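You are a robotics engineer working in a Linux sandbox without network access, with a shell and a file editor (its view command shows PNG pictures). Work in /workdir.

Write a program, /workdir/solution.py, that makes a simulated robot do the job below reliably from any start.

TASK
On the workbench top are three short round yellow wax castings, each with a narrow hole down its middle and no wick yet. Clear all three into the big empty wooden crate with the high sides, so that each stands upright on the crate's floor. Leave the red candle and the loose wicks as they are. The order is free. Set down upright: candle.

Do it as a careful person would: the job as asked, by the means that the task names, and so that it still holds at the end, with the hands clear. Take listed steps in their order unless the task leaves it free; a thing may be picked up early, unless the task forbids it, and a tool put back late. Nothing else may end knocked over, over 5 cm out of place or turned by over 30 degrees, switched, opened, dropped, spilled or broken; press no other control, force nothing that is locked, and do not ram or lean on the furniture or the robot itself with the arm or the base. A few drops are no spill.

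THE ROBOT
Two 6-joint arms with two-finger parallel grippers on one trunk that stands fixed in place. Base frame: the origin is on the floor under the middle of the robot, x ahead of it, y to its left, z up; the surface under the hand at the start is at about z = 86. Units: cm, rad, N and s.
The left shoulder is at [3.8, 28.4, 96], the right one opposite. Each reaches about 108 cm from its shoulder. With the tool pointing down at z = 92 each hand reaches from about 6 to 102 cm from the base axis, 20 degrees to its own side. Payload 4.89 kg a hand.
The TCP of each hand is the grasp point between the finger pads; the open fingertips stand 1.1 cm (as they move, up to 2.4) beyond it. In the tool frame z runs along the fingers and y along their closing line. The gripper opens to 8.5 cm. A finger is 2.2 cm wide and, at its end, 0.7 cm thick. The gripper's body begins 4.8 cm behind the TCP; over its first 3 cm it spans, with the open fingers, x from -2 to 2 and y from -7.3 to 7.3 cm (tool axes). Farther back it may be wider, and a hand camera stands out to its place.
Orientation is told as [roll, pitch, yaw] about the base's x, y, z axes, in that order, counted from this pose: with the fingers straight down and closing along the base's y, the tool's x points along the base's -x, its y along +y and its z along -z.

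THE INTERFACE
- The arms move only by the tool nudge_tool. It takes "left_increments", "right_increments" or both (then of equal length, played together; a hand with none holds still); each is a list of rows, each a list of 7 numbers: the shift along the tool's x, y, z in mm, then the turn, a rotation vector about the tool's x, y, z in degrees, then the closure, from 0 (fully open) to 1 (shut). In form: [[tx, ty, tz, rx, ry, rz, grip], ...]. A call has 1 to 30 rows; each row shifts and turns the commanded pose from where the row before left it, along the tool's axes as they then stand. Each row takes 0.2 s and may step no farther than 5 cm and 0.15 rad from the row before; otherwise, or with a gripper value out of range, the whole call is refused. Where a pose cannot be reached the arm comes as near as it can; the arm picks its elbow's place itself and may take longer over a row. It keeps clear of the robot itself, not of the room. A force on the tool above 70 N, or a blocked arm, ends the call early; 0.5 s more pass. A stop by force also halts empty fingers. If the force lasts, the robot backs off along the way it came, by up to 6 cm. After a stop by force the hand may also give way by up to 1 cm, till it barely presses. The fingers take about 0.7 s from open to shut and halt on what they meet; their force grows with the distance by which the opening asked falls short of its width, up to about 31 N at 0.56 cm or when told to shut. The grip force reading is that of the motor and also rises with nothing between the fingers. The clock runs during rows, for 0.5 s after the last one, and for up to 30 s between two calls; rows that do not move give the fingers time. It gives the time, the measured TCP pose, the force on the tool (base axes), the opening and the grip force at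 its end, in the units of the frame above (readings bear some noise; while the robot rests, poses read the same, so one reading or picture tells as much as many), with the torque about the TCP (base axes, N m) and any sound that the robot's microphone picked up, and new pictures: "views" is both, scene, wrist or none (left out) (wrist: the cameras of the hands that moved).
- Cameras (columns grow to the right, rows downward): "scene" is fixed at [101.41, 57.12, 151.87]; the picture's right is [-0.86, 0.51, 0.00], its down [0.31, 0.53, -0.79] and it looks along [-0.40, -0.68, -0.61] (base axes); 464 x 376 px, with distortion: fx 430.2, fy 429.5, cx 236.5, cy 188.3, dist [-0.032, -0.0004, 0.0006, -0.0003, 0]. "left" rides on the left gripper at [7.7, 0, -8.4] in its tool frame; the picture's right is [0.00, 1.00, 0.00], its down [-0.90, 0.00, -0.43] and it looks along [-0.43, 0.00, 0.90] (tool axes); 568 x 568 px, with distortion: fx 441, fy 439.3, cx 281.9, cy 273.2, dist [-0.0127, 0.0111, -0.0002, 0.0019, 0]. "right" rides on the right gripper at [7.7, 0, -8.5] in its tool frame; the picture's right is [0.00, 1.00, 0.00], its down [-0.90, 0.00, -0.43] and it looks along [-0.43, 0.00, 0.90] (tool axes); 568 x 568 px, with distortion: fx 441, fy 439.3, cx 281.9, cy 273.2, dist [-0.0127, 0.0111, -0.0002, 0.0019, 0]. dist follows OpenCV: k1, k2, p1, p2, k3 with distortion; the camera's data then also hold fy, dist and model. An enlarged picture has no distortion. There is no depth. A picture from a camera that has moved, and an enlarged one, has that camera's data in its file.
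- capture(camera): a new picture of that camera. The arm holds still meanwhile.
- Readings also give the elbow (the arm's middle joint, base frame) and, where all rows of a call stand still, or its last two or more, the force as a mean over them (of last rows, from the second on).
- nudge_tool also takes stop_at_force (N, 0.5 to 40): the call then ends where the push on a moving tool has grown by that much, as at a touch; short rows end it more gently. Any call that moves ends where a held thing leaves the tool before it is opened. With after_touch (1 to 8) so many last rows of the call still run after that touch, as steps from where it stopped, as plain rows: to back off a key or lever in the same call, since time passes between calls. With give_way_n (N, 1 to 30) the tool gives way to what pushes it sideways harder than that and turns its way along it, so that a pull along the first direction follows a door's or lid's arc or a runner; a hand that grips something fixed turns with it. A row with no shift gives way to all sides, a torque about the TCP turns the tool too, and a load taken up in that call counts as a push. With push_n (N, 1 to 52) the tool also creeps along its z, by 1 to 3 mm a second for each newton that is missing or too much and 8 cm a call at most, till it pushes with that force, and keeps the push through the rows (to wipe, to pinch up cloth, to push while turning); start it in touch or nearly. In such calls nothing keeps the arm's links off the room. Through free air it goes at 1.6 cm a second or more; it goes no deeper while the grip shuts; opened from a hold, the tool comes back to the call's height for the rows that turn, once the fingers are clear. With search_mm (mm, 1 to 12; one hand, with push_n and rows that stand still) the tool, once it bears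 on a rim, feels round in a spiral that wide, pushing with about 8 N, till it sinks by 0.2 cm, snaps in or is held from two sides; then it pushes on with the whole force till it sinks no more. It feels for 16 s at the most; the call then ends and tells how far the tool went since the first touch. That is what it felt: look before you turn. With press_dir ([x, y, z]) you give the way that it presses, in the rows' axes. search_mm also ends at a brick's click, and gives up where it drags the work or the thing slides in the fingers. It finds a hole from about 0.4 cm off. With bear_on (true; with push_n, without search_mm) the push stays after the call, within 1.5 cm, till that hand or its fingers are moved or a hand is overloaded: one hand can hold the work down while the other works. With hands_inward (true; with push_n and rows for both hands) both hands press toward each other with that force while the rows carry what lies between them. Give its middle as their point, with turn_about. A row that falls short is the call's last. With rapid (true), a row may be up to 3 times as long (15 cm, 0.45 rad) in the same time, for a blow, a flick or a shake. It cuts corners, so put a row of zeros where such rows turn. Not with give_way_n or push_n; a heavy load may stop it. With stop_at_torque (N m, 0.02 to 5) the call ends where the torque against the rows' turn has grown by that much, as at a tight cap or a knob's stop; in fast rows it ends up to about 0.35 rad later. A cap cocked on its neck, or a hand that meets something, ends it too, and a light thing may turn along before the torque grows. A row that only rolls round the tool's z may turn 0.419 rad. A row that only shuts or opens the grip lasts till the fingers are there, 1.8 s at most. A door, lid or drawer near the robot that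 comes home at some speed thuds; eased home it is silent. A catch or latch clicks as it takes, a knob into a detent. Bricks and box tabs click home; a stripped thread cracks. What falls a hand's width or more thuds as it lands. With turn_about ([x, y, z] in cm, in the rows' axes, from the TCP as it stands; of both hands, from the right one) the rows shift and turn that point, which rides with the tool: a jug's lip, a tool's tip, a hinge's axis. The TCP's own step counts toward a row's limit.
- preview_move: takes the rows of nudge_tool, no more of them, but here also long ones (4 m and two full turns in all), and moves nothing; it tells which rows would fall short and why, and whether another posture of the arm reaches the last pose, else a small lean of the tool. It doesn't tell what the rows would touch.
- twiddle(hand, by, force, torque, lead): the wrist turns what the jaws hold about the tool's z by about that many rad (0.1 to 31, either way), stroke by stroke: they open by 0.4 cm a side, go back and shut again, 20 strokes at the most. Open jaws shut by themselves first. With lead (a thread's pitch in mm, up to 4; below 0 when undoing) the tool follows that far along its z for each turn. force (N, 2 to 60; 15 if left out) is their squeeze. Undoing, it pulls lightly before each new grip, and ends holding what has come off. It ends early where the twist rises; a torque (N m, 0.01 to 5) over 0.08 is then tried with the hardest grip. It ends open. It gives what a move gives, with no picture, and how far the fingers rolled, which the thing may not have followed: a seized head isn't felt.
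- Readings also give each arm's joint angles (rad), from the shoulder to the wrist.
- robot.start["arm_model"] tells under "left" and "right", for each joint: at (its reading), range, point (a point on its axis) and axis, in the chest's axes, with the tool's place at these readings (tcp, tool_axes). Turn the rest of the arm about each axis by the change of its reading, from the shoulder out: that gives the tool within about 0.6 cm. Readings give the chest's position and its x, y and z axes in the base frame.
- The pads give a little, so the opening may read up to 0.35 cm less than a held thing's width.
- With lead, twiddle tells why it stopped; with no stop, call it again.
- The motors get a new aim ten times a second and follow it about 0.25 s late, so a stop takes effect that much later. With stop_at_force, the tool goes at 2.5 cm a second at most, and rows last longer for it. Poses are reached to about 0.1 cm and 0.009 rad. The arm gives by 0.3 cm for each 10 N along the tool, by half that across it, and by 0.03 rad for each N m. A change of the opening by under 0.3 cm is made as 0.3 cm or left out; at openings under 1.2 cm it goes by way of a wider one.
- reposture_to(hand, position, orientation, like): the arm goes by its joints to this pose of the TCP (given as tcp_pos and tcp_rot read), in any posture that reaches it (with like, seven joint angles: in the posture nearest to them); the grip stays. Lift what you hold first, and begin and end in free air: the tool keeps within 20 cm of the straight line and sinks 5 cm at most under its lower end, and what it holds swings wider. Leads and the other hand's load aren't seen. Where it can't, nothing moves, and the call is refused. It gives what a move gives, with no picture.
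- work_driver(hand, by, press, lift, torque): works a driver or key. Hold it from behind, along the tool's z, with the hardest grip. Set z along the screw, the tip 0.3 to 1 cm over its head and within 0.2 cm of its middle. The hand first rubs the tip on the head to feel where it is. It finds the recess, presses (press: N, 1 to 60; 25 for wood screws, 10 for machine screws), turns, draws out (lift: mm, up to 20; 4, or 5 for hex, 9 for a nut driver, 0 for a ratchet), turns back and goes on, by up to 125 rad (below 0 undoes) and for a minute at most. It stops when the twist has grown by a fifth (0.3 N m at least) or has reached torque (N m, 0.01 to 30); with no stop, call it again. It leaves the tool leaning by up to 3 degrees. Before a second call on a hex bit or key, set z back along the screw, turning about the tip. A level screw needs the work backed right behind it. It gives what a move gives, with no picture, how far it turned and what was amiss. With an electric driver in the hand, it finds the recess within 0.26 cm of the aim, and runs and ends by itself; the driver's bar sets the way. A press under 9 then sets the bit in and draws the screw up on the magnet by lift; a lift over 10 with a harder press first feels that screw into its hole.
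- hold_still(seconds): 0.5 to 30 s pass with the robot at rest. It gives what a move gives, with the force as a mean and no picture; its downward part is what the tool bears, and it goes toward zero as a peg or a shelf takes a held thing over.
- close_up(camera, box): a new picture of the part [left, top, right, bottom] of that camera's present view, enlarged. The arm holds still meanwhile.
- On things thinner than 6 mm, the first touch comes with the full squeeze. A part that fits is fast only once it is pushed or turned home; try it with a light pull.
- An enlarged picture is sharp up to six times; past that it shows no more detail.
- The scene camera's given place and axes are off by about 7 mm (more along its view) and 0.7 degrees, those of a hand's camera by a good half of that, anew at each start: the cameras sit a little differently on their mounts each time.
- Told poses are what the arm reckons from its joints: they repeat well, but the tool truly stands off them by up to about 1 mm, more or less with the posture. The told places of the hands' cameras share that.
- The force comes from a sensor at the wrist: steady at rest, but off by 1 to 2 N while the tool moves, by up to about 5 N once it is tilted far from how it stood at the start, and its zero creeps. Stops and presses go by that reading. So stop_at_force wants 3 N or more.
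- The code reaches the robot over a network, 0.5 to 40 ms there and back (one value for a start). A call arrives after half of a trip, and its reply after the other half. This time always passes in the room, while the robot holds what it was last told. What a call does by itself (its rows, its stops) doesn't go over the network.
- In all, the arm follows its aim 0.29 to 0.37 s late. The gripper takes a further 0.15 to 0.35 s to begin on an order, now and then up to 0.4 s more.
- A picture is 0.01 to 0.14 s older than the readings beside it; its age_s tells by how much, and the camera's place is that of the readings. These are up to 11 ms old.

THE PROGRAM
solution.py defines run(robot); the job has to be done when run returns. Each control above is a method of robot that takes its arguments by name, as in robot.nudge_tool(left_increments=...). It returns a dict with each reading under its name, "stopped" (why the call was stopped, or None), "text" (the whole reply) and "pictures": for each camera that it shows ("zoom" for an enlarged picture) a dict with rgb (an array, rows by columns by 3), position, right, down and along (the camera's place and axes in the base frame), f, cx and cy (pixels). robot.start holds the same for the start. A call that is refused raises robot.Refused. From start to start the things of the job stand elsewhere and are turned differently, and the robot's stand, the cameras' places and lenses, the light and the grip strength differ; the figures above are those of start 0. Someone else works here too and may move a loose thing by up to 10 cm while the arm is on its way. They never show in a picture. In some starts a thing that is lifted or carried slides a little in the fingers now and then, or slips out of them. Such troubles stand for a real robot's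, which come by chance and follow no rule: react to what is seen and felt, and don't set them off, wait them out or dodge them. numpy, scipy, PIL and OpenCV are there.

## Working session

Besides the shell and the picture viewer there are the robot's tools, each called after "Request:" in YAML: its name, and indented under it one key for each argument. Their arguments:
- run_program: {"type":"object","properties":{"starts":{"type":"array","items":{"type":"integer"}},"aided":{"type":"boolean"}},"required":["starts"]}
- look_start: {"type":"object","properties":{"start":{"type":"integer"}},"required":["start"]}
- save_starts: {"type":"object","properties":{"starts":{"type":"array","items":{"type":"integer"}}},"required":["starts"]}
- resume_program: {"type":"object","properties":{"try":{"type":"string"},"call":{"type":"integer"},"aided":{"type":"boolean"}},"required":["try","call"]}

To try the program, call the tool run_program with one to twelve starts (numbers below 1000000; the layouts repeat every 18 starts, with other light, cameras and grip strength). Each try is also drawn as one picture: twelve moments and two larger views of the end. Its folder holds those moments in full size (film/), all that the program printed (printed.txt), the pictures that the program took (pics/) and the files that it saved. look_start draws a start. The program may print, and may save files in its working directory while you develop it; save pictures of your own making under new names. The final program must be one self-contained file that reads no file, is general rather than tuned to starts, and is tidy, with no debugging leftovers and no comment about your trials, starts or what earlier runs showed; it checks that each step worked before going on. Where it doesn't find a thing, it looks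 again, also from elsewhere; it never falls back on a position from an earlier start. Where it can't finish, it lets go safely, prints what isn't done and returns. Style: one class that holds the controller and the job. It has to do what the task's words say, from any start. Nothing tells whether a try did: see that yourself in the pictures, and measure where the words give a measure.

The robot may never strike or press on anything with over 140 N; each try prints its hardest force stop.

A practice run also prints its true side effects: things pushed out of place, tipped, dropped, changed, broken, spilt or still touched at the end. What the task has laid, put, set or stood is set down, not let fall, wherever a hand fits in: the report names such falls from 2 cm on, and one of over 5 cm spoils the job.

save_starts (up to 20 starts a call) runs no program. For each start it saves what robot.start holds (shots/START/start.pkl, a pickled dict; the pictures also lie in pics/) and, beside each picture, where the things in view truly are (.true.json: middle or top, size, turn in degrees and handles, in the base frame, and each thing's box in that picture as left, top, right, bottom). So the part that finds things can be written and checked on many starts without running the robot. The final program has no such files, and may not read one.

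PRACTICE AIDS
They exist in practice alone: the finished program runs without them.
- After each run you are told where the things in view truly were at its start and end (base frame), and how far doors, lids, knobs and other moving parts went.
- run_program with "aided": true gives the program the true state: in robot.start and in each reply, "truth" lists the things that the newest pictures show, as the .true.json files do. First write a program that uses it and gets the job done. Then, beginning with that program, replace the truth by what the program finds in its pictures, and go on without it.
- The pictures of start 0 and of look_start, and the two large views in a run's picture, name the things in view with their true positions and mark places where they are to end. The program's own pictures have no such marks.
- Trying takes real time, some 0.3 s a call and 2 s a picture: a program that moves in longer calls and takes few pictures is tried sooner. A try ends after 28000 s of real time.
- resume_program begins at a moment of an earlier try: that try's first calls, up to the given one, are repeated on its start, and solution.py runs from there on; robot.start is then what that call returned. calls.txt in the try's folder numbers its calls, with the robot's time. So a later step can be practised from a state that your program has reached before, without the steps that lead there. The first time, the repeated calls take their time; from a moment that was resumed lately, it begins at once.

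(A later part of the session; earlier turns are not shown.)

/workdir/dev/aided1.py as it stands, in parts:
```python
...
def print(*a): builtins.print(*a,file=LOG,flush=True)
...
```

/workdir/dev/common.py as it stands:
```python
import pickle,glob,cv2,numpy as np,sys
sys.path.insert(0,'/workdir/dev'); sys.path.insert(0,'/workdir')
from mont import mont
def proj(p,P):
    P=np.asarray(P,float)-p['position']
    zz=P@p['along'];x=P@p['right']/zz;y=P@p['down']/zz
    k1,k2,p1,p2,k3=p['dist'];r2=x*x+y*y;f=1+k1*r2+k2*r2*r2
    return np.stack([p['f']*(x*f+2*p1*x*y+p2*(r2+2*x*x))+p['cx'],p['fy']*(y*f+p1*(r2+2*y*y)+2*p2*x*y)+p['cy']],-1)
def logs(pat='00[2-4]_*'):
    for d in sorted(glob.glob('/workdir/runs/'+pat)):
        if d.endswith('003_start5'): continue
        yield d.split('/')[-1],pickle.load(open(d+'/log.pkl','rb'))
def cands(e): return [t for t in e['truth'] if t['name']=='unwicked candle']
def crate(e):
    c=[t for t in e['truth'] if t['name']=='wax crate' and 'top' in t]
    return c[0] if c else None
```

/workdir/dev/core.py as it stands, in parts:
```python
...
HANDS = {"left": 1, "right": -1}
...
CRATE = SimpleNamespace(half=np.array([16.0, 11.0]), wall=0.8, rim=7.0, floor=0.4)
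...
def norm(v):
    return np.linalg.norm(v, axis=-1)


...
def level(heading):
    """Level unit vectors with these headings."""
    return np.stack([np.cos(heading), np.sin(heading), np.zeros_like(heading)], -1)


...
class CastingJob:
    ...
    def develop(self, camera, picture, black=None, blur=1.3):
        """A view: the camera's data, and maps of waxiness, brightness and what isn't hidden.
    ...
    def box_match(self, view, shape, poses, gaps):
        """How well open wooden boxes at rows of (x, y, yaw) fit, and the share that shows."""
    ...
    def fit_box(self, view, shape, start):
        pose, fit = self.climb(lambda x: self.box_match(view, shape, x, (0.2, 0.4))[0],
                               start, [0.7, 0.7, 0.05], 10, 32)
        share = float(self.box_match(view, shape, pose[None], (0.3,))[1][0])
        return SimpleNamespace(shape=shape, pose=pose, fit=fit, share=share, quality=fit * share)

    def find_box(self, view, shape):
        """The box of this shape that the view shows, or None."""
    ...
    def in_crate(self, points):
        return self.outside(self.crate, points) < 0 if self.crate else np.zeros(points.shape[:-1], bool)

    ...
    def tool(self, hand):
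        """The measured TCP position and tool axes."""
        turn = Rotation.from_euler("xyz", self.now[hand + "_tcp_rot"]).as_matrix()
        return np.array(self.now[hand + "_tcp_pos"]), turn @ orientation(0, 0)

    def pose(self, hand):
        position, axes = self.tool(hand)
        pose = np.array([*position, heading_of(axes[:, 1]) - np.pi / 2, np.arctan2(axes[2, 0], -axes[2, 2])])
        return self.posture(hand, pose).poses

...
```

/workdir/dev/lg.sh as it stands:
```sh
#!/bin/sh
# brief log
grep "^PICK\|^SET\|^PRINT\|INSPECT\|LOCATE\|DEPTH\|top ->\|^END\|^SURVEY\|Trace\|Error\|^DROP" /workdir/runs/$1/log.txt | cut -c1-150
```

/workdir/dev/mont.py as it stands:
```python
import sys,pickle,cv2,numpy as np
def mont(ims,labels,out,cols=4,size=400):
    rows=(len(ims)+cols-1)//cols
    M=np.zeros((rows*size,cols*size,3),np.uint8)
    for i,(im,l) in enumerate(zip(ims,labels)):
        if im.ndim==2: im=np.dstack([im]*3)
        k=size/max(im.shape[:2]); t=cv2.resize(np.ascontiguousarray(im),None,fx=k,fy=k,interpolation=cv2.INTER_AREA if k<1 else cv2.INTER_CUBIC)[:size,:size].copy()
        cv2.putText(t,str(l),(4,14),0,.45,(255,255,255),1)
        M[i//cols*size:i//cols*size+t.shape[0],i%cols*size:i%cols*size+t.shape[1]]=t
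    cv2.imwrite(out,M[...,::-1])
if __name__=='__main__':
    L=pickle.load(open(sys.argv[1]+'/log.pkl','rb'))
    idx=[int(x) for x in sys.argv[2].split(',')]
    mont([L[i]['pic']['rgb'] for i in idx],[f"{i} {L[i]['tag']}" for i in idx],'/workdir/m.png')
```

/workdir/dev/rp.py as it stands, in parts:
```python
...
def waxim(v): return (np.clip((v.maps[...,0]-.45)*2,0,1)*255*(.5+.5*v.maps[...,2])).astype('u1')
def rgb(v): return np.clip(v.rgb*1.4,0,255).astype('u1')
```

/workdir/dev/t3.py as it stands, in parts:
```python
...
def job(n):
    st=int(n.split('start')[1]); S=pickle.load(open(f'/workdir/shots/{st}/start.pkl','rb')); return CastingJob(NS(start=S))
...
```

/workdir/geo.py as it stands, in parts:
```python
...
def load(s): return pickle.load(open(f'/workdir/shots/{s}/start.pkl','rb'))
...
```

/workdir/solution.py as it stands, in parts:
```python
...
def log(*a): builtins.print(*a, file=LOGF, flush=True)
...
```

Request:
run_program:
  starts: [3,4,7,9]
  aided: true

```text
start 3: the program ran to its end; ended at 215 s after 147 calls; force stops 0; side effects: none; picture: runs/012_start3/film.png
truly, at the start (base frame, cm): unwicked candle middle [86.8, 3.0, 89.0], turned -90.0 degrees; unwicked candle middle [86.4, -2.6, 89.0], turned -59.0 degrees; unwicked candle middle [85.4, -10.2, 89.0], turned 91.0 degrees; kitchen scale middle [63.0, -40.0, 86.9], turned -93.0 degrees; kitchen scale tare button middle [54.1, -45.1, 87.9], slid to -0.0 (shut 0.0, open 0.2); wicked tealight cup middle [63.1, -17.3, 87.3], turned -90.0 degrees; wicked tealight cup middle [56.9, -17.3, 87.3], turned -90.0 degrees; nail middle [57.7, 5.8, 90.2], turned -90.0 degrees; long gas lighter middle [84.5, -25.0, 87.0], turned -90.0 degrees; nail middle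 [63.3, 5.8, 90.2], turned -90.0 degrees; lighter trigger middle [82.8, -25.0, 88.4], slid to -0.0 (shut 0.0, open 0.5); first mould cavity middle [57.7, 5.8, 87.1], slid to -0.0 (shut 0.0, open 0.0); nail middle [57.7, 0.2, 90.2], turned -90.0 degrees; silicone candle mould middle [60.5, 3.0, 89.4], turned -90.0 degrees; wicked tealight cup middle [62.7, -11.5, 87.3], turned -90.0 degrees; wicked tealight cup middle [56.5, -11.5, 87.3], turned -90.0 degrees
truly, at the end (base frame, cm): unwicked candle middle [31.9, -6.4, 89.0], turned 114.0 degrees; wax crate top [35.5, -6.7, 86.3], turned 97.0 degrees; unwicked candle middle [32.6, 1.6, 89.0], turned 32.0 degrees; unwicked candle middle [34.4, -14.7, 89.0], turned 76.0 degrees; wax crate middle [35.5, -6.7, 89.5], turned 97.0 degrees; kitchen scale middle [63.0, -40.0, 86.9], turned -93.0 degrees; kitchen scale tare button middle [54.1, -45.1, 87.9], slid to -0.0 (shut 0.0, open 0.2); candle dish middle [88.0, -42.0, 86.8], turned -90.0 degrees; nail middle [57.7, 0.2, 90.2], turned -90.0 degrees; lighter trigger middle [82.8, -25.0, 88.4], slid to -0.0 (shut 0.0, open 0.5); long gas lighter middle [84.5, -25.0, 87.0], turned -90.0 degrees; wicked tealight cup middle [56.5, -11.5, 87.3], turned -90.0 degrees; wicked tealight cup middle [56.9, -17.3, 87.3], turned -90.0 degrees; nail middle [57.7, 5.8, 90.2], turned -90.0 degrees; candle snuffer middle [89.7, -31.5, 87.7], turned -90.0 degrees; second mould cavity middle [57.7, 0.2, 87.1], slid to -0.0 (shut 0.0, open 0.0)
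truly, parts that move: kitchen scale tare button slides from 0 (shut) to 2 (open) mm: -0 at the start, -0 to -0 on the way, -0 at the end; lighter trigger slides from 0 (shut) to 5 (open) mm: -0 at the start, -0 to -0 on the way, -0 at the end; first mould cavity slides from 0 (shut) to 0 (open) mm: -0 at the start, -0 to -0 on the way, -0 at the end; third mould cavity slides from 0 (shut) to 0 (open) mm: -0 at the start, -0 to -0 on the way, -0 at the end; second mould cavity slides from 0 (shut) to 0 (open) mm: -0 at the start, -0 to -0 on the way, -0 at the end; fourth mould cavity slides from 0 (shut) to 0 (open) mm: -0 at the start, -0 to -0 on the way, -0 at the end; thermometer on-off key slides from 0 (shut) to 1 (open) mm: -0 at the start, -0 to -0 on the way, -0 at the end
Looking again: the casting slipped out of the fingers.
Looking again: the casting slipped out of the fingers.
All three castings stand upright in the crate.

start 4: the program ran to its end; ended at 241 s after 153 calls; force stops 0; side effects: none; picture: runs/012_start4/film.png
truly, at the start (base frame, cm): unwicked candle middle [86.8, -2.0, 89.0], turned -90.0 degrees; wax crate top [39.0, -15.0, 86.3], turned -90.0 degrees; unwicked candle middle [86.4, -7.6, 89.0], turned -59.0 degrees; unwicked candle middle [86.4, -15.7, 89.0], turned -6.0 degrees; wicked tealight cup middle [56.9, -22.3, 87.3], turned -90.0 degrees; wicked tealight cup middle [56.5, -16.5, 87.3], turned -90.0 degrees; wax crate middle [39.0, -15.0, 89.5], turned -90.0 degrees; wicked tealight cup middle [63.1, -22.3, 87.3], turned -90.0 degrees; wicked tealight cup middle [62.7, -16.5, 87.3], turned -90.0 degrees; nail middle [57.7, 0.8, 90.2], turned -90.0 degrees; nail middle [57.7, -4.8, 90.2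], turned -90.0 degrees; nail middle [63.3, -4.8, 90.2], turned -90.0 degrees; nail middle [63.3, 0.8, 90.2], turned -90.0 degrees; second mould cavity middle [57.7, -4.8, 87.1], slid to -0.0 (shut 0.0, open 0.0); first mould cavity middle [57.7, 0.8, 87.1], slid to -0.0 (shut 0.0, open 0.0); silicone candle mould middle [60.5, -2.0, 89.4], turned -90.0 degrees
truly, at the end (base frame, cm): unwicked candle middle [37.1, -10.8, 89.0], turned -111.0 degrees; wax crate top [39.0, -15.0, 86.3], turned -90.0 degrees; unwicked candle middle [38.9, -20.9, 89.0], turned -3.0 degrees; unwicked candle middle [41.1, -4.9, 89.0], turned 135.0 degrees; kitchen scale middle [63.0, -45.0, 86.9], turned -93.0 degrees; wax crate middle [39.0, -15.0, 89.5], turned -90.0 degrees; nail middle [57.7, -4.8, 90.2], turned -90.0 degrees; kitchen scale tare button middle [54.1, -50.1, 87.9], slid to -0.0 (shut 0.0, open 0.2); nail middle [57.7, 0.8, 90.2], turned -90.0 degrees; wicked tealight cup middle [56.5, -16.5, 87.3], turned -90.0 degrees; lighter trigger middle [82.8, -30.0, 88.4], slid to -0.0 (shut 0.0, open 0.5); nail middle [63.3, -4.8, 90.2], turned -90.0 degrees; long gas lighter middle [84.5, -30.0, 87.0], turned -90.0 degrees; second mould cavity middle [57.7, -4.8, 87.1], slid to -0.0 (shut 0.0, open 0.0); silicone candle mould middle [60.5, -2.0, 89.4], turned -90.0 degrees; wicked tealight cup middle [56.9, -22.3, 87.3], turned -90.0 degrees
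truly, parts that move: second mould cavity slides from 0 (shut) to 0 (open) mm: -0 at the start, -0 to -0 on the way, -0 at the end; first mould cavity slides from 0 (shut) to 0 (open) mm: -0 at the start, -0 to -0 on the way, -0 at the end; lighter trigger slides from 0 (shut) to 5 (open) mm: -0 at the start, -0 to -0 on the way, -0 at the end; third mould cavity slides from 0 (shut) to 0 (open) mm: -0 at the start, -0 to -0 on the way, -0 at the end; fourth mould cavity slides from 0 (shut) to 0 (open) mm: -0 at the start, -0 to -0 on the way, -0 at the end; thermometer on-off key slides from 0 (shut) to 1 (open) mm: -0 at the start, -0 to -0 on the way, -0 at the end; dial turns from 0 (shut) to 355 (open) degrees: 0 at the start, 0 to 0 on the way, 0 at the end; thermometer unit key slides from 0 (shut) to 1 (open) mm: -0 at the start, -0 to -0 on the way, -0 at the end
Looking again: the casting slipped out of the fingers.
Looking again: the casting slipped out of the fingers.
All three castings stand upright in the crate.

start 7: the program ran to its end; ended at 326 s after 194 calls; force stops 0; side effects: none; picture: runs/012_start7/film.png
truly, at the start (base frame, cm): unwicked candle middle [91.8, 13.0, 89.0], turned -90.0 degrees; wax crate top [44.0, 0.0, 86.3], turned -90.0 degrees; unwicked candle middle [91.4, 7.4, 89.0], turned -59.0 degrees; unwicked candle middle [89.4, 0.8, 89.0], turned -10.0 degrees; nail middle [62.7, 15.8, 90.2], turned -90.0 degrees; nail middle [68.3, 15.8, 90.2], turned -90.0 degrees; nail middle [62.7, 10.2, 90.2], turned -90.0 degrees; silicone candle mould middle [65.5, 13.0, 89.4], turned -90.0 degrees; first mould cavity middle [62.7, 15.8, 87.1], slid to -0.0 (shut 0.0, open 0.0); nail middle [68.3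, 10.2, 90.2], turned -90.0 degrees; third mould cavity middle [68.3, 15.8, 87.1], slid to -0.0 (shut 0.0, open 0.0); second mould cavity middle [62.7, 10.2, 87.1], slid to -0.0 (shut 0.0, open 0.0); kitchen scale tare button middle [59.1, -35.1, 87.9], slid to -0.0 (shut 0.0, open 0.2); fourth mould cavity middle [68.3, 10.2, 87.1], slid to -0.0 (shut 0.0, open 0.0); wicked tealight cup middle [61.9, -7.3, 87.3], turned -90.0 degrees; kitchen scale middle [68.0, -30.0, 86.9], turned -93.0 degrees
truly, at the end (base frame, cm): unwicked candle middle [40.1, 0.4, 89.0], turned -19.0 degrees; wax crate top [44.0, 0.0, 86.3], turned -90.0 degrees; unwicked candle middle [42.3, -8.2, 89.0], turned -100.0 degrees; unwicked candle middle [44.5, 8.0, 89.0], turned 21.0 degrees; wax crate middle [44.0, 0.0, 89.5], turned -90.0 degrees; kitchen scale tare button middle [59.1, -35.1, 87.9], slid to -0.0 (shut 0.0, open 0.2); kitchen scale middle [68.0, -30.0, 86.9], turned -93.0 degrees; nail middle [62.7, 10.2, 90.2], turned -90.0 degrees; wicked tealight cup middle [61.5, -1.5, 87.3], turned -90.0 degrees; wicked tealight cup middle [61.9, -7.3, 87.3], turned -90.0 degrees; nail middle [62.7, 15.8, 90.2], turned -90.0 degrees; nail middle [68.3, 10.2, 90.2], turned -90.0 degrees; second mould cavity middle [62.7, 10.2, 87.1], slid to -0.0 (shut 0.0, open 0.0); silicone candle mould middle [65.5, 13.0, 89.4], turned -90.0 degrees; wicked tealight cup middle [67.7, -1.5, 87.3], turned -90.0 degrees; wicked tealight cup middle [68.1, -7.3, 87.3], turned -90.0 degrees
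truly, parts that move: first mould cavity slides from 0 (shut) to 0 (open) mm: -0 at the start, -0 to -0 on the way, -0 at the end; third mould cavity slides from 0 (shut) to 0 (open) mm: -0 at the start, -0 to -0 on the way, -0 at the end; second mould cavity slides from 0 (shut) to 0 (open) mm: -0 at the start, -0 to -0 on the way, -0 at the end; kitchen scale tare button slides from 0 (shut) to 2 (open) mm: -0 at the start, -0 to -0 on the way, -0 at the end; fourth mould cavity slides from 0 (shut) to 0 (open) mm: -0 at the start, -0 to -0 on the way, -0 at the end; lighter trigger slides from 0 (shut) to 5 (open) mm: -0 at the start, -0 to -0 on the way, -0 at the end; thermometer on-off key slides from 0 (shut) to 1 (open) mm: -0 at the start, -0 to -0 on the way, -0 at the end; packing drawer slides from 0 (shut) to 380 (open) mm: 0 at the start, 0 to 0 on the way, 0 at the end
Looking again: the casting slipped out of the fingers.
Looking again: the casting slipped out of the fingers.
Looking closer: no safe grip was found.
All three castings stand upright in the crate.

start 9: the program ran to its end; ended at 223 s after 142 calls; force stops 0; side effects: none; picture: runs/012_start9/film.png
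truly, at the start (base frame, cm): unwicked candle middle [81.8, -2.0, 89.0], turned -90.0 degrees; wax crate top [32.6, -4.2, 86.3], turned 90.0 degrees; unwicked candle middle [81.4, -7.6, 89.0], turned -59.0 degrees; unwicked candle middle [81.0, -13.2, 89.0], turned -28.0 degrees; nail middle [52.7, 0.8, 90.2], turned -90.0 degrees; nail middle [58.3, 0.8, 90.2], turned -90.0 degrees; silicone candle mould middle [55.5, -2.0, 89.4], turned -90.0 degrees; nail middle [52.7, -4.8, 90.2], turned -90.0 degrees; nail middle [58.3, -4.8, 90.2], turned -90.0 degrees; first mould cavity middle [52.7, 0.8, 87.1], slid to -0.0 (shut 0.0, open 0.0); third mould cavity middle [58.3, 0.8, 87.1], slid to -0.0 (shut 0.0, open 0.0); wicked tealight cup middle [58.1, -22.3, 87.3], turned -90.0 degrees; wicked tealight cup middle [51.9, -22.3, 87.3], turned -90.0 degrees; wicked tealight cup middle [57.7, -16.5, 87.3], turned -90.0 degrees; wicked tealight cup middle [51.5, -16.5, 87.3], turned -90.0 degrees; second mould cavity middle [52.7, -4.8, 87.1], slid to -0.0 (shut 0.0, open 0.0)
truly, at the end (base frame, cm): unwicked candle middle [34.7, 5.5, 89.0], turned 74.0 degrees; wax crate top [32.6, -4.3, 86.3], turned 90.0 degrees; unwicked candle middle [30.7, -0.3, 89.0], turned -110.0 degrees; unwicked candle middle [30.6, -10.3, 89.0], turned -129.0 degrees; enamel saucepan middle [60.6, 44.5, 90.4], turned 52.0 degrees; wax crate middle [32.6, -4.3, 89.5], turned 90.0 degrees; nail middle [52.7, 0.8, 90.2], turned -90.0 degrees; thermometer unit key middle [74.4, 27.5, 87.1], slid to -0.0 (shut 0.0, open 0.1); probe thermometer middle [67.5, 27.8, 86.6], turned 167.0 degrees; thermometer on-off key middle [73.6, 24.1, 87.1], slid to -0.0 (shut 0.0, open 0.1); second mould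 cavity middle [52.7, -4.8, 87.1], slid to -0.0 (shut 0.0, open 0.0); silicone candle mould middle [55.5, -2.0, 89.4], turned -90.0 degrees; nail middle [58.3, -4.8, 90.2], turned -90.0 degrees; battery cap middle [72.1, 23.2, 87.0], turned 167.0 degrees; wicked tealight cup middle [51.5, -16.5, 87.3], turned -90.0 degrees; first mould cavity middle [52.7, 0.8, 87.1], slid to -0.0 (shut 0.0, open 0.0)
truly, parts that move: first mould cavity slides from 0 (shut) to 0 (open) mm: -0 at the start, -0 to -0 on the way, -0 at the end; third mould cavity slides from 0 (shut) to 0 (open) mm: -0 at the start, -0 to -0 on the way, -0 at the end; second mould cavity slides from 0 (shut) to 0 (open) mm: -0 at the start, -0 to -0 on the way, -0 at the end; fourth mould cavity slides from 0 (shut) to 0 (open) mm: -0 at the start, -0 to -0 on the way, -0 at the end; lighter trigger slides from 0 (shut) to 5 (open) mm: -0 at the start, -0 to -0 on the way, -0 at the end; dial turns from 0 (shut) to 355 (open) degrees: 0 at the start, 0 to 0 on the way, 0 at the end; thermometer on-off key slides from 0 (shut) to 1 (open) mm: -0 at the start, -0 to -0 on the way, -0 at the end; thermometer unit key slides from 0 (shut) to 1 (open) mm: -0 at the start, -0 to -0 on the way, -0 at the end
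Looking again: the casting slipped out of the fingers.
Looking again: the casting slipped out of the fingers.
Looking again: the crate was not found.
All three castings stand upright in the crate.
```

```bash
cd /workdir/dev && cp core.py core_012.py; for s in 7 9; do echo == $s; ./lg.sh 012_start$s | grep -v DEPTH; done; grep -n "PRINT\|^SURVEY\|LOOK.*\[\(\[" -E ../runs/012_start9/log.txt | head -0; awk '/^SURVEY/{c++} c==3' ../runs/012_start9/log.txt | grep "LOOK\|PRINT" | cut -c1-330
```

```text
== 7
SURVEY
PICK left [92.0, 13.3, 90.2, 120.0, 30.0] 5.8 merit 1.29 leeway [0.93]
DROP at [85.4, 19.1, 100.9, 122.0, 30.0]
PRINT Looking again: the casting slipped out of the fingers.
SURVEY
INSPECT [88.7, 11.0, 88.2] [0.3, 1.0, 0.0]
  LOCATE 3 ([88.5, 11.1, 88.2], [-0.29, -0.96, 0.0], 0.0) [([88.5, 11.0, 88.2], 90)]
  top -> [-0.3, -1.0, 0.0]
PICK left [89.1, 0.7, 90.2, 210.0, 30.0] 5.8 merit 1.27 leeway [1.43]
SET [44.3, 7.8, 89.9, 240.0, 35.0] leeway [2.75]
PICK left [91.5, 7.1, 90.2, 120.0, 30.0] 5.8 merit 1.03 leeway [1.04]
SET [42.4, -7.8, 90.1, 80.0, 35.0] leeway [2.44]
PICK right [88.4, 10.1, 89.5, -107.0, 40.0] 5.8 merit 0.71 leeway [1.28]
DROP at [65.6, -13.8, 101.4, -27.0, 7.0]
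PRINT Looking again: the casting slipped out of the fingers.
SURVEY
INSPECT [68.0, -17.2, 87.8] [-0.8, 0.6, 0.0]
  LOCATE 4 ([68.0, -17.2, 87.8], [0.8, -0.61, 0.0], 0.0) [([68.0, -17.3, 87.9], 90)]
  top -> [0.8, -0.6, 0.0]
PRINT Looking closer: no safe grip was found.
INSPECT [68.0, -17.2, 87.8] [0.8, -0.6, 0.0]
  LOCATE 4 ([68.0, -17.3, 87.8], [-0.8, 0.61, 0.0], 0.0) [([68.0, -17.3, 87.9], 90)]
  top -> [0.8, -0.6, -0.0]
PICK right [67.0, -16.5, 88.7, 143.0, 40.0] 5.8 merit 0.33 leeway [0.27]
SET [77.4, -7.0, 89.3, 240.0, 30.0] leeway [1.99]
INSPECT [78.2, -6.3, 87.8] [0.5, 0.9, 0.0]
  LOCATE 3 ([78.2, -6.4, 87.8], [0.49, 0.87, 0.0], 0.0) [([78.2, -6.5, 87.9], 90)]
  top -> [0.5, 0.9, 0.0]
PICK left [78.6, -5.7, 89.1, 61.0, 40.0] 5.8 merit 1.27 leeway [1.47]
SET [40.5, 0.7, 90.4, 220.0, -40.0] leeway [0.82]
INSPECT [40.0, 0.4, 89.0] [0.0, 0.0, 1.0]
  LOCATE 4 ([40.1, 0.4, 89.0], [0.0, 0.0, 1.0], 0.0) [([40.1, 0.4, 89.0], 0)]
  top -> [0.0, 0.0, 1.0]
PRINT All three castings stand upright in the crate.
END clock 325.9 cpu 34
== 9
SURVEY
PICK left [81.8, -1.9, 90.2, 120.0, 30.0] 5.8 merit 1.31 leeway [0.94]
DROP at [39.2, 9.8, 101.0, 87.0, 34.0]
PRINT Looking again: the casting slipped out of the fingers.
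SURVEY
INSPECT [43.2, 13.5, 88.6] [0.0, 0.0, 1.0]
  LOCATE 4 ([43.4, 13.7, 88.6], [0.0, 0.0, 1.0], 0.0) [([43.3, 13.6, 88.6], 0)]
  top -> [0.0, 0.0, 1.0]
PICK left [81.6, -7.6, 90.2, 120.0, 30.0] 5.8 merit 1.26 leeway [0.97]
DROP at [30.6, -6.2, 100.6, 64.0, 30.0]
PRINT Looking again: the casting slipped out of the fingers.
SURVEY
PRINT Looking again: the crate was not found.
SURVEY
INSPECT [30.6, -0.4, 89.0] [0.0, 0.0, 1.0]
  LOCATE 2 ([30.7, -0.1, 89.0], [0.0, 0.0, 1.0], 0.0) [([30.7, -0.2, 89.0], 0)]
  top -> [0.0, 0.0, 1.0]
PICK right [80.7, -13.2, 90.2, 160.0, 30.0] 5.8 merit 1.61 leeway [1.97]
SET [30.7, -10.1, 90.1, 60.0, 30.0] leeway [3.0]
PICK right [30.8, 0.1, 90.2, 60.0, 30.0] 5.8 merit 1.36 leeway [3.47]
SET [30.7, -0.1, 90.3, 60.0, 30.0] leeway [3.4]
PICK right [43.4, 13.8, 89.8, 70.0, 30.0] 5.8 merit 1.09 leeway [0.81]
SET [34.6, 5.4, 90.3, 260.0, 30.0] leeway [2.02]
PRINT All three castings stand upright in the crate.
END clock 222.8 cpu 25
 LOOK 23 [([81.1, -13.4, 89.0], [0.0, 0.0, 1.0], 'K', ''), ([43.4, 13.7, 88.6], [0.0, 0.0, 1.0], 'K', ''), ([30.6, -0.1, 89.0], [0.0, 0.0, 1.0], '?', '*')]  [([32.6, -4.2], 90, [1.03, 0.86]), ([79.4, -8.8], 88, [1.24, 0.7])]
 LOOK 24 [([81.1, -13.4, 89.0], [0.0, 0.0, 1.0], 'K', '*'), ([43.2, 13.8, 88.6], [0.0, 0.0, 1.0], 'K', '*'), ([30.6, -0.1, 89.0], [0.0, 0.0, 1.0], '?', '')]  [([32.6, -4.2], 90, [1.03, 0.86]), ([79.4, -8.8], 88, [1.24, 0.7])]
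 LOOK 25 [([81.1, -13.2, 89.0], [0.0, 0.0, 1.0], 'K', '*'), ([43.2, 13.8, 88.6], [0.0, 0.0, 1.0], 'K', ''), ([30.6, -0.1, 89.0], [0.0, 0.0, 1.0], '?', '')]  [([32.6, -4.2], 90, [1.03, 0.86]), ([79.3, -8.8], 88, [1.3, 0.95])]
 LOOK 26 [([81.1, -13.2, 89.0], [0.0, 0.0, 1.0], 'K', ''), ([43.2, 13.5, 88.6], [0.0, 0.0, 1.0], 'K', '*'), ([30.6, -0.1, 89.0], [0.0, 0.0, 1.0], '?', '')]  [([32.6, -4.2], 90, [1.03, 0.86]), ([79.3, -8.8], 88, [1.3, 0.95])]
 LOOK 27 [([81.1, -13.2, 89.0], [0.0, 0.0, 1.0], 'K', ''), ([43.3, 13.6, 88.6], [0.0, 0.0, 1.0], 'K', '*'), ([30.6, -0.1, 89.0], [0.0, 0.0, 1.0], '?', '')]  [([32.6, -4.2], 90, [1.03, 0.86]), ([79.3, -8.8], 88, [1.3, 0.95])]
 LOOK 28 [([81.1, -13.2, 89.0], [0.0, 0.0, 1.0], 'K', ''), ([43.3, 13.6, 88.6], [0.0, 0.0, 1.0], 'K', ''), ([30.6, -0.1, 89.0], [0.0, 0.0, 1.0], '?', '')]  [([32.6, -4.2], 90, [1.03, 0.86]), ([79.3, -8.8], 88, [1.3, 0.95])]
 LOOK 29 [([81.0, -13.1, 89.0], [0.0, 0.0, 1.0], 'K', '*'), ([43.3, 13.6, 88.6], [0.0, 0.0, 1.0], 'K', ''), ([30.6, -0.1, 89.0], [0.0, 0.0, 1.0], '?', '')]  [([32.6, -4.2], 90, [1.03, 0.86]), ([79.3, -8.8], 88, [1.3, 0.95])]
 LOOK 30 [([81.3, -12.9, 89.0], [0.0, 0.0, 1.0], 'K', '*'), ([43.3, 13.6, 88.6], [0.0, 0.0, 1.0], 'K', ''), ([30.6, -0.1, 89.0], [0.0, 0.0, 1.0], '?', '')]  [([32.6, -4.2], 90, [1.03, 0.86]), ([79.3, -8.8], 88, [1.3, 0.95])]
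 LOOK 31 [([81.3, -12.9, 89.0], [0.0, 0.0, 1.0], 'K', ''), ([43.3, 13.6, 88.6], [0.0, 0.0, 1.0], 'K', ''), ([30.7, -0.1, 89.0], [0.0, 0.0, 1.0], '?', '*')]  [([32.6, -4.2], 90, [1.03, 0.86]), ([79.3, -8.8], 88, [1.3, 0.95])]
PRINT Looking again: the crate was not found.
```

```bash
cd /workdir/dev && cat > t21.py <<'E'
from rp import *
run=sys.argv[1]; I=[int(x) for x in sys.argv[2].split(',')]; L=pickle.load(open(f'/workdir/runs/{run}/log.pkl','rb')); j=job('start%d'%(int(run.split('start')[1])%18)); A=[];B=[]
for i in I:
    e=L[i]; j.now.update(e['read']); v=j.develop(e['cam'],e['pic']); c=crate(e)
    b=j.find_box(v,CRATE); t=c and j.fit_box(v,CRATE,[*c['top'][:2],np.radians(c['yaw'])])
    print(i,e['cam'],b and (np.round(b.pose,1),round(b.fit,2),round(b.share,2)),'from truth',t and (np.round(t.pose,1),round(t.fit,2),round(t.share,2)))
    A.append(rgb(v));B.append(waxim(v))
mont(A+B,I*2,'/workdir/m.png',len(I),340)
E
python3 t21.py 012_start9 0,23,26,31,32
```

```text
0 left (array([32.6, -4.1,  1.6]), 0.94, 1.0) from truth (array([32.6, -4.1,  1.6]), 0.94, 1.0)
23 left None from truth (array([32.7, -4.2,  1.6]), 0.92, 0.66)
26 left None from truth (array([31.9, -4.7,  1.6]), 0.63, 0.25)
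31 right (array([32.7, -4.1,  1.6]), 1.27, 0.5) from truth (array([32.7, -4.1,  1.6]), 1.27, 0.48)
32 right (array([32.7, -4.3,  1.6]), 1.19, 0.7) from truth (array([32.7, -4.3,  1.6]), 1.19, 0.7)
```

View /workdir/m.png

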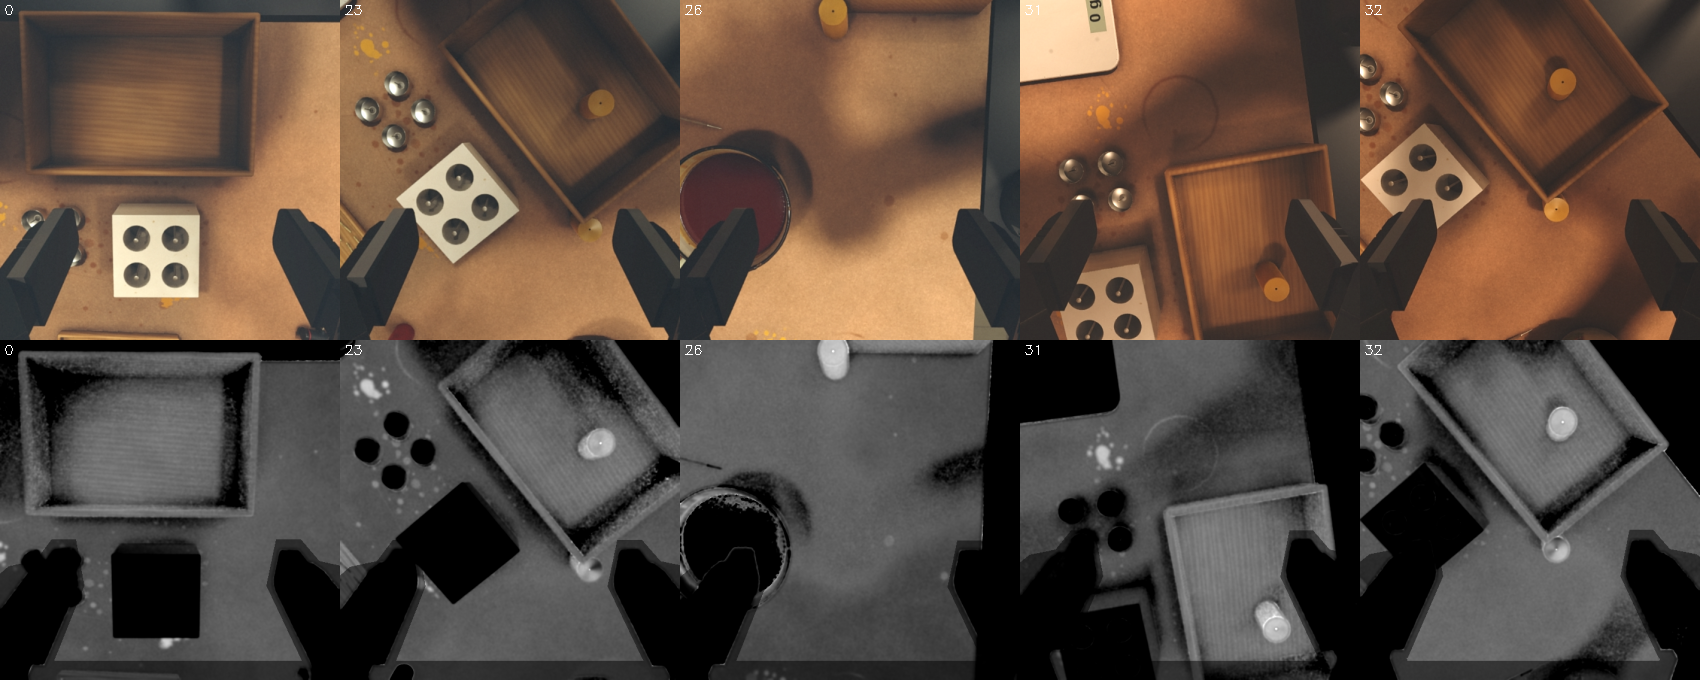

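```bash
cd /workdir/dev && cat > t22.py <<'E'
from rp import *
out=[]
for d in sorted(glob.glob('/workdir/runs/0[01][0289]_*')):
    run=d.split('/')[-1]
    if run[:3] in('002','010'): continue
    L=pickle.load(open(d+'/log.pkl','rb')); j=job('start%d'%(int(run.split('start')[1])%18)); c=next(crate(e) for e in L if e['truth'] and crate(e)); pose=np.array([*c['top'][:2],np.radians(c['yaw'])]); j.crate=NS(shape=CRATE,pose=pose); r=[]
    for e in L:
        if e['tag']!='deliver' or e['cam'] not in HANDS: continue
        j.now.update(e['read'])
        if not j.in_crate(j.tool(e['cam'])[0]): continue
        v=j.develop(e['cam'],e['pic']); f,s=j.box_match(v,CRATE,pose[None],(0.2,0.4)); b=j.fit_box(v,CRATE,pose)
        sh=[j.fit_box(v,CRATE,pose+[*(5*level(np.array(a))[:2]),0]).fit for a in np.arange(4)*np.pi/2+.6]
        r.append('%.2f/%.2f(%.1f) sh %.2f'%(b.fit,b.share,norm(b.pose[:2]-pose[:2]),max(sh)))
    print(run,' | '.join(r))
E
python3 t22.py
```

```text
008_start0 1.22/0.34(0.4) sh 0.82 | 1.19/0.30(0.5) sh 0.51 | 1.27/0.34(0.1) sh 0.63
008_start16 1.01/0.30(0.2) sh 0.53 | 0.53/0.12(1.1) sh 0.72 | 0.88/0.21(0.5) sh 0.45
008_start5 1.19/0.34(0.3) sh 0.42 | -0.04/0.34(0.4) sh -0.18 | 0.07/0.36(0.7) sh -0.11 | -0.02/0.36(0.6) sh 0.11 | -0.00/0.38(0.2) sh 0.07 | 0.15/0.32(0.8) sh 0.25 | 0.15/0.34(0.8) sh 0.22 | 0.94/0.30(0.2) sh 0.41 | 0.73/0.20(0.9) sh 0.68
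008_start8 1.24/0.30(0.4) sh 0.53 | 0.86/0.21(1.0) sh 0.39 | 0.70/0.16(0.3) sh 0.46
009_start1 1.24/0.29(0.2) sh 0.46 | 1.00/0.36(0.2) sh 0.59 | 1.19/0.29(0.0) sh 0.31
009_start17 1.11/0.29(0.5) sh 1.09 | 1.24/0.34(0.6) sh 0.80 | 0.57/0.18(1.0) sh 0.84
009_start2 1.32/0.32(0.3) sh 0.35 | 0.80/0.18(0.7) sh 0.64 | 1.22/0.29(0.1) sh 0.82
009_start5 1.17/0.32(0.3) sh 0.40 | 0.41/0.29(0.6) sh 0.21 | 0.67/0.38(0.3) sh 0.09
012_start3 1.32/0.34(0.1) sh 0.56 | 1.15/0.30(0.2) sh 0.71 | 0.68/0.30(0.3) sh 0.57
012_start4 1.24/0.30(0.2) sh 0.23 | 0.64/0.16(0.3) sh 0.60 | 1.31/0.30(0.1) sh 0.47
012_start7 1.23/0.34(0.1) sh 0.59 | 1.16/0.30(0.4) sh 0.75 | 0.96/0.30(1.4) sh 0.51
012_start9 1.01/0.32(0.1) sh 0.26 | 0.61/0.18(1.3) sh 0.02 | 0.64/0.18(1.4) sh 0.60 | 1.08/0.29(0.1) sh 0.40
```

```bash
cd /workdir/dev && python3 - <<'E'
from common import *
for d in sorted(glob.glob('/workdir/runs/0*')):
    try: L=pickle.load(open(d+'/log.pkl','rb'))
    except Exception: continue
    P={}
    for e in L:
        for t in e.get('truth') or []:
            if t['name'] in('wax crate',) and 'top' in t: P.setdefault('crate',[]).append(t['top'][:2])
            elif 'centre' in t and ('tray' in t['name'] or t['name'] in('candle','red candle','wicked candle','finished candle')): P.setdefault(t['name'],[]).append(t['centre'][:2])
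    print(d[-11:],{k:round(float(np.ptp(np.array(v),axis=0).max()),1) for k,v in P.items()},end=' ; ')
print(sorted({t['name'] for e in L for t in e.get('truth') or []}))
E
```

```text
/002_start0 {'crate': 3.9, 'red candle': 0.0, 'wooden tray': 0.0} ; /003_start1 {'crate': 0.0, 'wooden tray': 0.0, 'red candle': 0.0} ; /003_start2 {'crate': 0.0, 'wooden tray': 0.0, 'red candle': 0.0} ; /003_start3 {'crate': 0.0, 'wooden tray': 0.0, 'red candle': 0.0} ; /003_start4 {'crate': 0.0, 'wooden tray': 0.0, 'red candle': 0.0} ; /003_start5 {'crate': 0.0, 'wooden tray': 0.0} ; /003_start6 {'crate': 0.0, 'wooden tray': 0.0, 'red candle': 0.0} ; /004_start0 {'crate': 0.0, 'wooden tray': 0.0, 'red candle': 0.0} ; 004_start10 {'crate': 0.0, 'wooden tray': 0.0, 'red candle': 0.0} ; 004_start12 {'crate': 0.0, 'wooden tray': 0.0, 'red candle': 0.0} ; 004_start15 {'crate': 0.0, 'wooden tray': 0.0, 'red candle': 0.0} ; /004_start6 {'crate': 0.0, 'wooden tray': 0.0, 'red candle': 0.0} ; /004_start7 {'crate': 0.0, 'wooden tray': 0.0, 'red candle': 0.0} ; /004_start8 {'crate': 0.0, 'wooden tray': 0.0, 'red candle': 0.0} ; /004_start9 {'crate': 0.0, 'wooden tray': 0.0, 'red candle': 0.0} ; /005_start6 {'crate': 0.0} ; /006_start0 {} ; /006_start5 {} ; /006_start6 {} ; /006_start8 {} ; /007_start5 {'crate': 0.0, 'red candle': 0.0} ; /008_start0 {'crate': 0.0, 'wooden tray': 0.0, 'red candle': 0.0} ; 008_start16 {'crate': 0.0, 'wooden tray': 0.0, 'red candle': 0.0} ; /008_start5 {'crate': 0.0, 'red candle': 0.0, 'wooden tray': 0.0} ; /008_start8 {'crate': 0.0, 'wooden tray': 0.0, 'red candle': 0.0} ; /009_start1 {'crate': 0.0, 'red candle': 0.0, 'wooden tray': 0.0} ; 009_start17 {'crate': 0.0, 'wooden tray': 0.0, 'red candle': 0.0} ; /009_start2 {'crate': 0.0, 'red candle': 0.0, 'wooden tray':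 0.0} ; /009_start5 {'crate': 0.0, 'red candle': 0.0, 'wooden tray': 0.0} ; /010_start3 {'crate': 0.0, 'red candle': 0.0, 'wooden tray': 0.0} ; /010_start4 {'crate': 0.0, 'red candle': 0.0, 'wooden tray': 0.0} ; /010_start7 {'crate': 0.0, 'wooden tray': 0.0, 'red candle': 0.2} ; /010_start9 {'crate': 0.0, 'red candle': 0.0, 'wooden tray': 0.0} ; /011_start3 {'crate': 0.0, 'red candle': 0.0, 'wooden tray': 0.0} ; /011_start4 {'crate': 0.0, 'red candle': 0.0, 'wooden tray': 0.0} ; /011_start7 {'crate': 0.0, 'wooden tray': 0.0, 'red candle': 0.0} ; /011_start9 {'crate': 0.0, 'red candle': 0.0, 'wooden tray': 0.0} ; /012_start3 {'crate': 0.0, 'red candle': 0.0, 'wooden tray': 0.0} ; /012_start4 {'crate': 0.0, 'red candle': 0.0, 'wooden tray': 0.0} ; /012_start7 {'crate': 0.0, 'wooden tray': 0.0, 'red candle': 0.0} ; /012_start9 {'crate': 0.1, 'red candle': 0.0, 'wooden tray': 0.0} ; ['battery cap', 'candle dish', 'candle snuffer', 'dial', 'enamel saucepan', 'first mould cavity', 'fourth mould cavity', 'kitchen scale', 'kitchen timer', 'lighter trigger', 'long gas lighter', 'nail', 'probe thermometer', 'red candle', 'sauce ladle', 'second mould cavity', 'silicone candle mould', 'spare nail', 'steel beaker', 'thermometer on-off key', 'thermometer unit key', 'third mould cavity', 'unwicked candle', 'wax crate', 'waxed wick', 'wicked tealight cup', 'wooden tray']
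```

```bash
cd /workdir/dev && python3 - <<'E'
from common import *
L=pickle.load(open('/workdir/runs/002_start0/log.pkl','rb'))
for i,e in enumerate(L):
    c=crate(e); h=e['cam']; r=e['read']
    print(i,e['tag'],h,r.get('clock'),c and (c['top'][:2],c['yaw']),r.get(h+'_tcp_pos'),r.get('left_joint angles')[:1],r.get('right_joint angles')[:1])
E
ls ../runs/002_start0; cat ../runs/002_start0/printed.txt | head -40 | cut -c1-200
```

```text
0 crate left None ([44.3, 4.1], 90.0) [41.99, -0.03, 124.95] [0.44] [-0.461]
1 scene scene None ([44.3, 4.1], 90.0) None [0.44] [-0.461]
2 survey left None ([44.3, 4.1], 90.0) [71.95, 5.08, 112.01] [0.216] [-0.461]
3 hover left None ([44.3, 4.1], 90.0) [92.74, 12.84, 100.9] [0.075] [-0.461]
4 pre left None ([44.3, 4.1], 90.0) [95.06, 10.05, 94.86] [0.108] [-0.461]
5 around left None ([44.3, 4.1], 90.0) [96.86, 8.0, 90.47] [0.129] [-0.461]
6 gripped left None ([44.3, 4.1], 90.0) [96.84, 8.02, 90.51] [0.129] [-0.461]
7 lifted left None ([44.3, 4.1], 90.0) [96.83, 8.02, 93.64] [0.129] [-0.461]
8 over left None ([44.3, 4.1], 90.0) [44.22, -4.29, 100.72] [0.45] [-0.461]
9 down left None ([44.3, 4.1], 90.0) [44.42, -4.45, 93.03] [0.45] [-0.461]
10 placed left None ([44.3, 4.1], 90.0) [44.44, 1.98, 103.26] [0.328] [-0.461]
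11 hover left None ([44.3, 4.1], 90.0) [92.34, 7.19, 100.87] [0.143] [-0.461]
12 pre left None ([44.3, 4.1], 90.0) [94.71, 4.44, 94.82] [0.175] [-0.461]
13 around left None ([44.3, 4.1], 90.0) [96.39, 2.36, 90.56] [0.195] [-0.461]
14 gripped left None ([44.3, 4.1], 90.0) [96.39, 2.36, 90.56] [0.195] [-0.461]
15 lifted left None ([44.3, 4.1], 90.0) [96.43, 2.46, 93.56] [0.194] [-0.461]
16 over left None ([44.3, 4.1], 90.0) [44.26, 3.95, 100.52] [0.284] [-0.461]
17 down left None ([44.3, 4.1], 90.0) [44.28, 4.0, 90.55] [0.283] [-0.461]
18 placed left None ([44.3, 4.1], 90.0) [44.24, 10.43, 100.76] [0.138] [-0.461]
19 hover left None ([44.3, 4.1], 90.0) [91.33, -0.11, 100.72] [0.234] [-0.461]
20 pre left None ([44.3, 4.1], 90.0) [93.71, -2.88, 94.78] [0.262] [-0.461]
21 around left None ([44.3, 4.1], 90.0) [95.41, -4.84, 90.58] [0.278] [-0.461]
22 gripped left None ([44.3, 4.1], 90.0) [95.41, -4.84, 90.59] [0.278] [-0.461]
23 lifted left None ([44.3, 4.1], 90.0) [95.39, -4.97, 93.66] [0.278] [-0.461]
24 over left None ([40.4, 4.4], 97.0) [46.1, 11.8, 100.39] [0.094] [-0.461]
25 down left None ([40.4, 4.4], 97.0) [44.28, 12.65, 89.6] [0.079] [-0.461]
26 placed left None ([41.4, 4.8], 94.0) [44.29, 19.07, 99.76] [-0.087] [-0.461]
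27 end left None ([41.4, 4.8], 94.0) [42.05, -0.0, 125.06] [0.44] [-0.461]
calls.txt
film
film.png
log.pkl
pics
printed.txt
solution.py
<class 'list'> 16
right go [ 42. -45. 118.] 0 0 err [-0.03  0.06 -0.01] 0.21 kin [51.78  0.46 -0.46] q7 -0.464 F [0.4, 0.4, -0.2] op 8.53 0.1 None t 2.0 None
left go [ 42.   0. 125.] 90 25 err [-0.01 -0.03 -0.05] 0.15 kin [60.88  2.05 -0.44] q7 2.049 F [0.3, 0.7, -1.0] op 8.53 0.1 None t 5.3 None
look crate [([96.8, 8.0, 89.0], 0), ([96.4, 2.4, 89.0], 0), ([95.4, -4.9, 89.0], 0)] [([44.3, 4.1, 86.3], 90.0)]
look scene [([96.8, 8.0, 89.0], 0), ([96.4, 2.4, 89.0], 0), ([95.4, -4.9, 89.0], 0)] [([44.3, 4.1, 86.3], 90.0)]
left go [ 72.   5. 112.] 130 35 err [-0.05  0.08  0.01] 0.29 kin [61.15  2.58 -0.22] q7 2.578 F [0.6, 1.0, -0.6] op 8.53 0.1 None t 7.7 None
look survey [([96.8, 8.0, 89.0], 0), ([96.4, 2.4, 89.0], 0), ([95.4, -4.9, 89.0], 0)] [([44.3, 4.1, 86.3], 90.0)]
jaws 6.0 6.05 0.0 [-0.5, 1.0, -0.5] None 9.1
left go [ 92.7  12.9 100.8] 130 32 err [ 0.03 -0.03  0.12] 0.3 kin [ 7.371e+01  2.420e+00 -7.000e-02] q7 2.423 F [-0.5, 0.7, -0.4] op 6.05 0.1 None t 11.2 None
look hover [([96.8, 8.0, 89.0], 0), ([96.4, 2.4, 89.0], 0), ([95.4, -4.9, 89.0], 0)] [([44.3, 4.1, 86.3], 90.0)]
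left go [95.1 10.  94.8] 130 32 err [-0.04  0.02  0.02] 0.43 kin [75.13  2.46 -0.11] q7 2.463 F [0.0, 0.5, -0.4] op 6.05 0.1 None t 12.2 None
look pre [([96.8, 8.0, 89.0], 0), ([96.4, 2.4, 89.0], 0), ([95.4, -4.9, 89.0], 0)] [([44.3, 4.1, 86.3], 90.0)]
left go [96.8  8.  90.6] 130 32 err [ 0.06  0.   -0.13] 0.26 kin [76.79  2.47 -0.13] q7 2.473 F [0.6, 1.0, -0.6] op 6.05 0.0 None t 14.9 None
look around [([96.8, 8.0, 89.0], 0), ([96.4, 2.4, 89.0], 0), ([95.4, -4.9, 89.0], 0)] [([44.3, 4.1, 86.3], 90.0)]
jaws 0 3.71 30.6 [-0.6, 1.9, -0.8] None 16.9
look gripped [([96.9, 8.0, 89.0], 0), ([96.4, 2.4, 89.0], 0), ([95.4, -4.9, 89.0], 0)] [([44.3, 4.1, 86.3], 90.0)]
left go [96.8  8.  93.6] 130 32 err [0.03 0.02 0.04] 0.26 kin [77.27  2.47 -0.13] q7 2.473 F [0.2, 0.8, -2.1] op 3.71 0.1 None t 18.1 None
look lifted [([96.9, 8.0, 89.8], 0), ([96.4, 2.4, 89.0], 0), ([95.4, -4.9, 89.0], 0)] [([44.3, 4.1, 86.3], 90.0)]
left go [ 91.8   8.  100.6] 130 32 err [-0.09  0.01 -0.1 ] 0.51 kin [73.78  2.49 -0.14] q7 2.492 F [-1.2, 1.6, -2.0] op 3.67 29.8 None t 19.4 None
left go [ 44.3  -4.4 100.5] 90 32 err [-0.08  0.11  0.22] 0.36 kin [45.34  2.09 -0.45] q7 2.089 F [0.3, -0.1, -1.1] op 3.67 29.9 None t 22.6 None
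look over [([44.2, -4.5, 96.0], 2), ([96.4, 2.4, 89.0], 0), ([95.4, -4.9, 89.0], 0)] [([44.3, 4.1, 86.3], 90.0)]
left go [44.3 -4.4 92. ] 90 32 err [ 0.15 -0.05  1.11] 0.84 kin [42.12  2.08 -0.45] q7 2.084 F [-0.8, -0.4, 26.5] op 3.67 30.2 None t 24.2 None
left go [44.3 -4.4 89.5] 90 32 err [ 0.12 -0.05  3.53] 0.75 kin [42.1   2.09 -0.45] q7 2.086 F [-0.6, 0.2, -1.0] op 3.67 28.8 stopped in row 1 (left hand): the force on the tool changed by as much as 
clock: 24.9
left_tcp_pos: [44.42, -4.45, 93.03]
left_tcp_rot: [-0.007, 0.569, 1.562]
left_contact_force: [-0.6, 0.2, -1.0]
left_ft_torque: [-0.04, -0.07, 0.12]
left_opening: 3.67
left_gripper_force: 28.8
left_joint angles: [0.45, 0.25, 0.0, 2.061, 2.585, 1.065, 2.086]
left_elbow: [15.19, 36.79, 137.21]
right_tcp_pos: [41.99, -44.94, 118.0]
right_tcp_rot: [-0.002, 0.0, 0.0]
right_contact_force: [0.2, 0.2, -0.5]
right_ft_torque: [-0.02, 0.04, 0.01]
right_opening: 8.53
right_gripper_force: 0.1
right_joint angles: [-0.461, -0.365, 0.0, 1.77, 1.405, 1.571, -0.461]
right_elbow: [-7.3, -34.6, 135.7]
```

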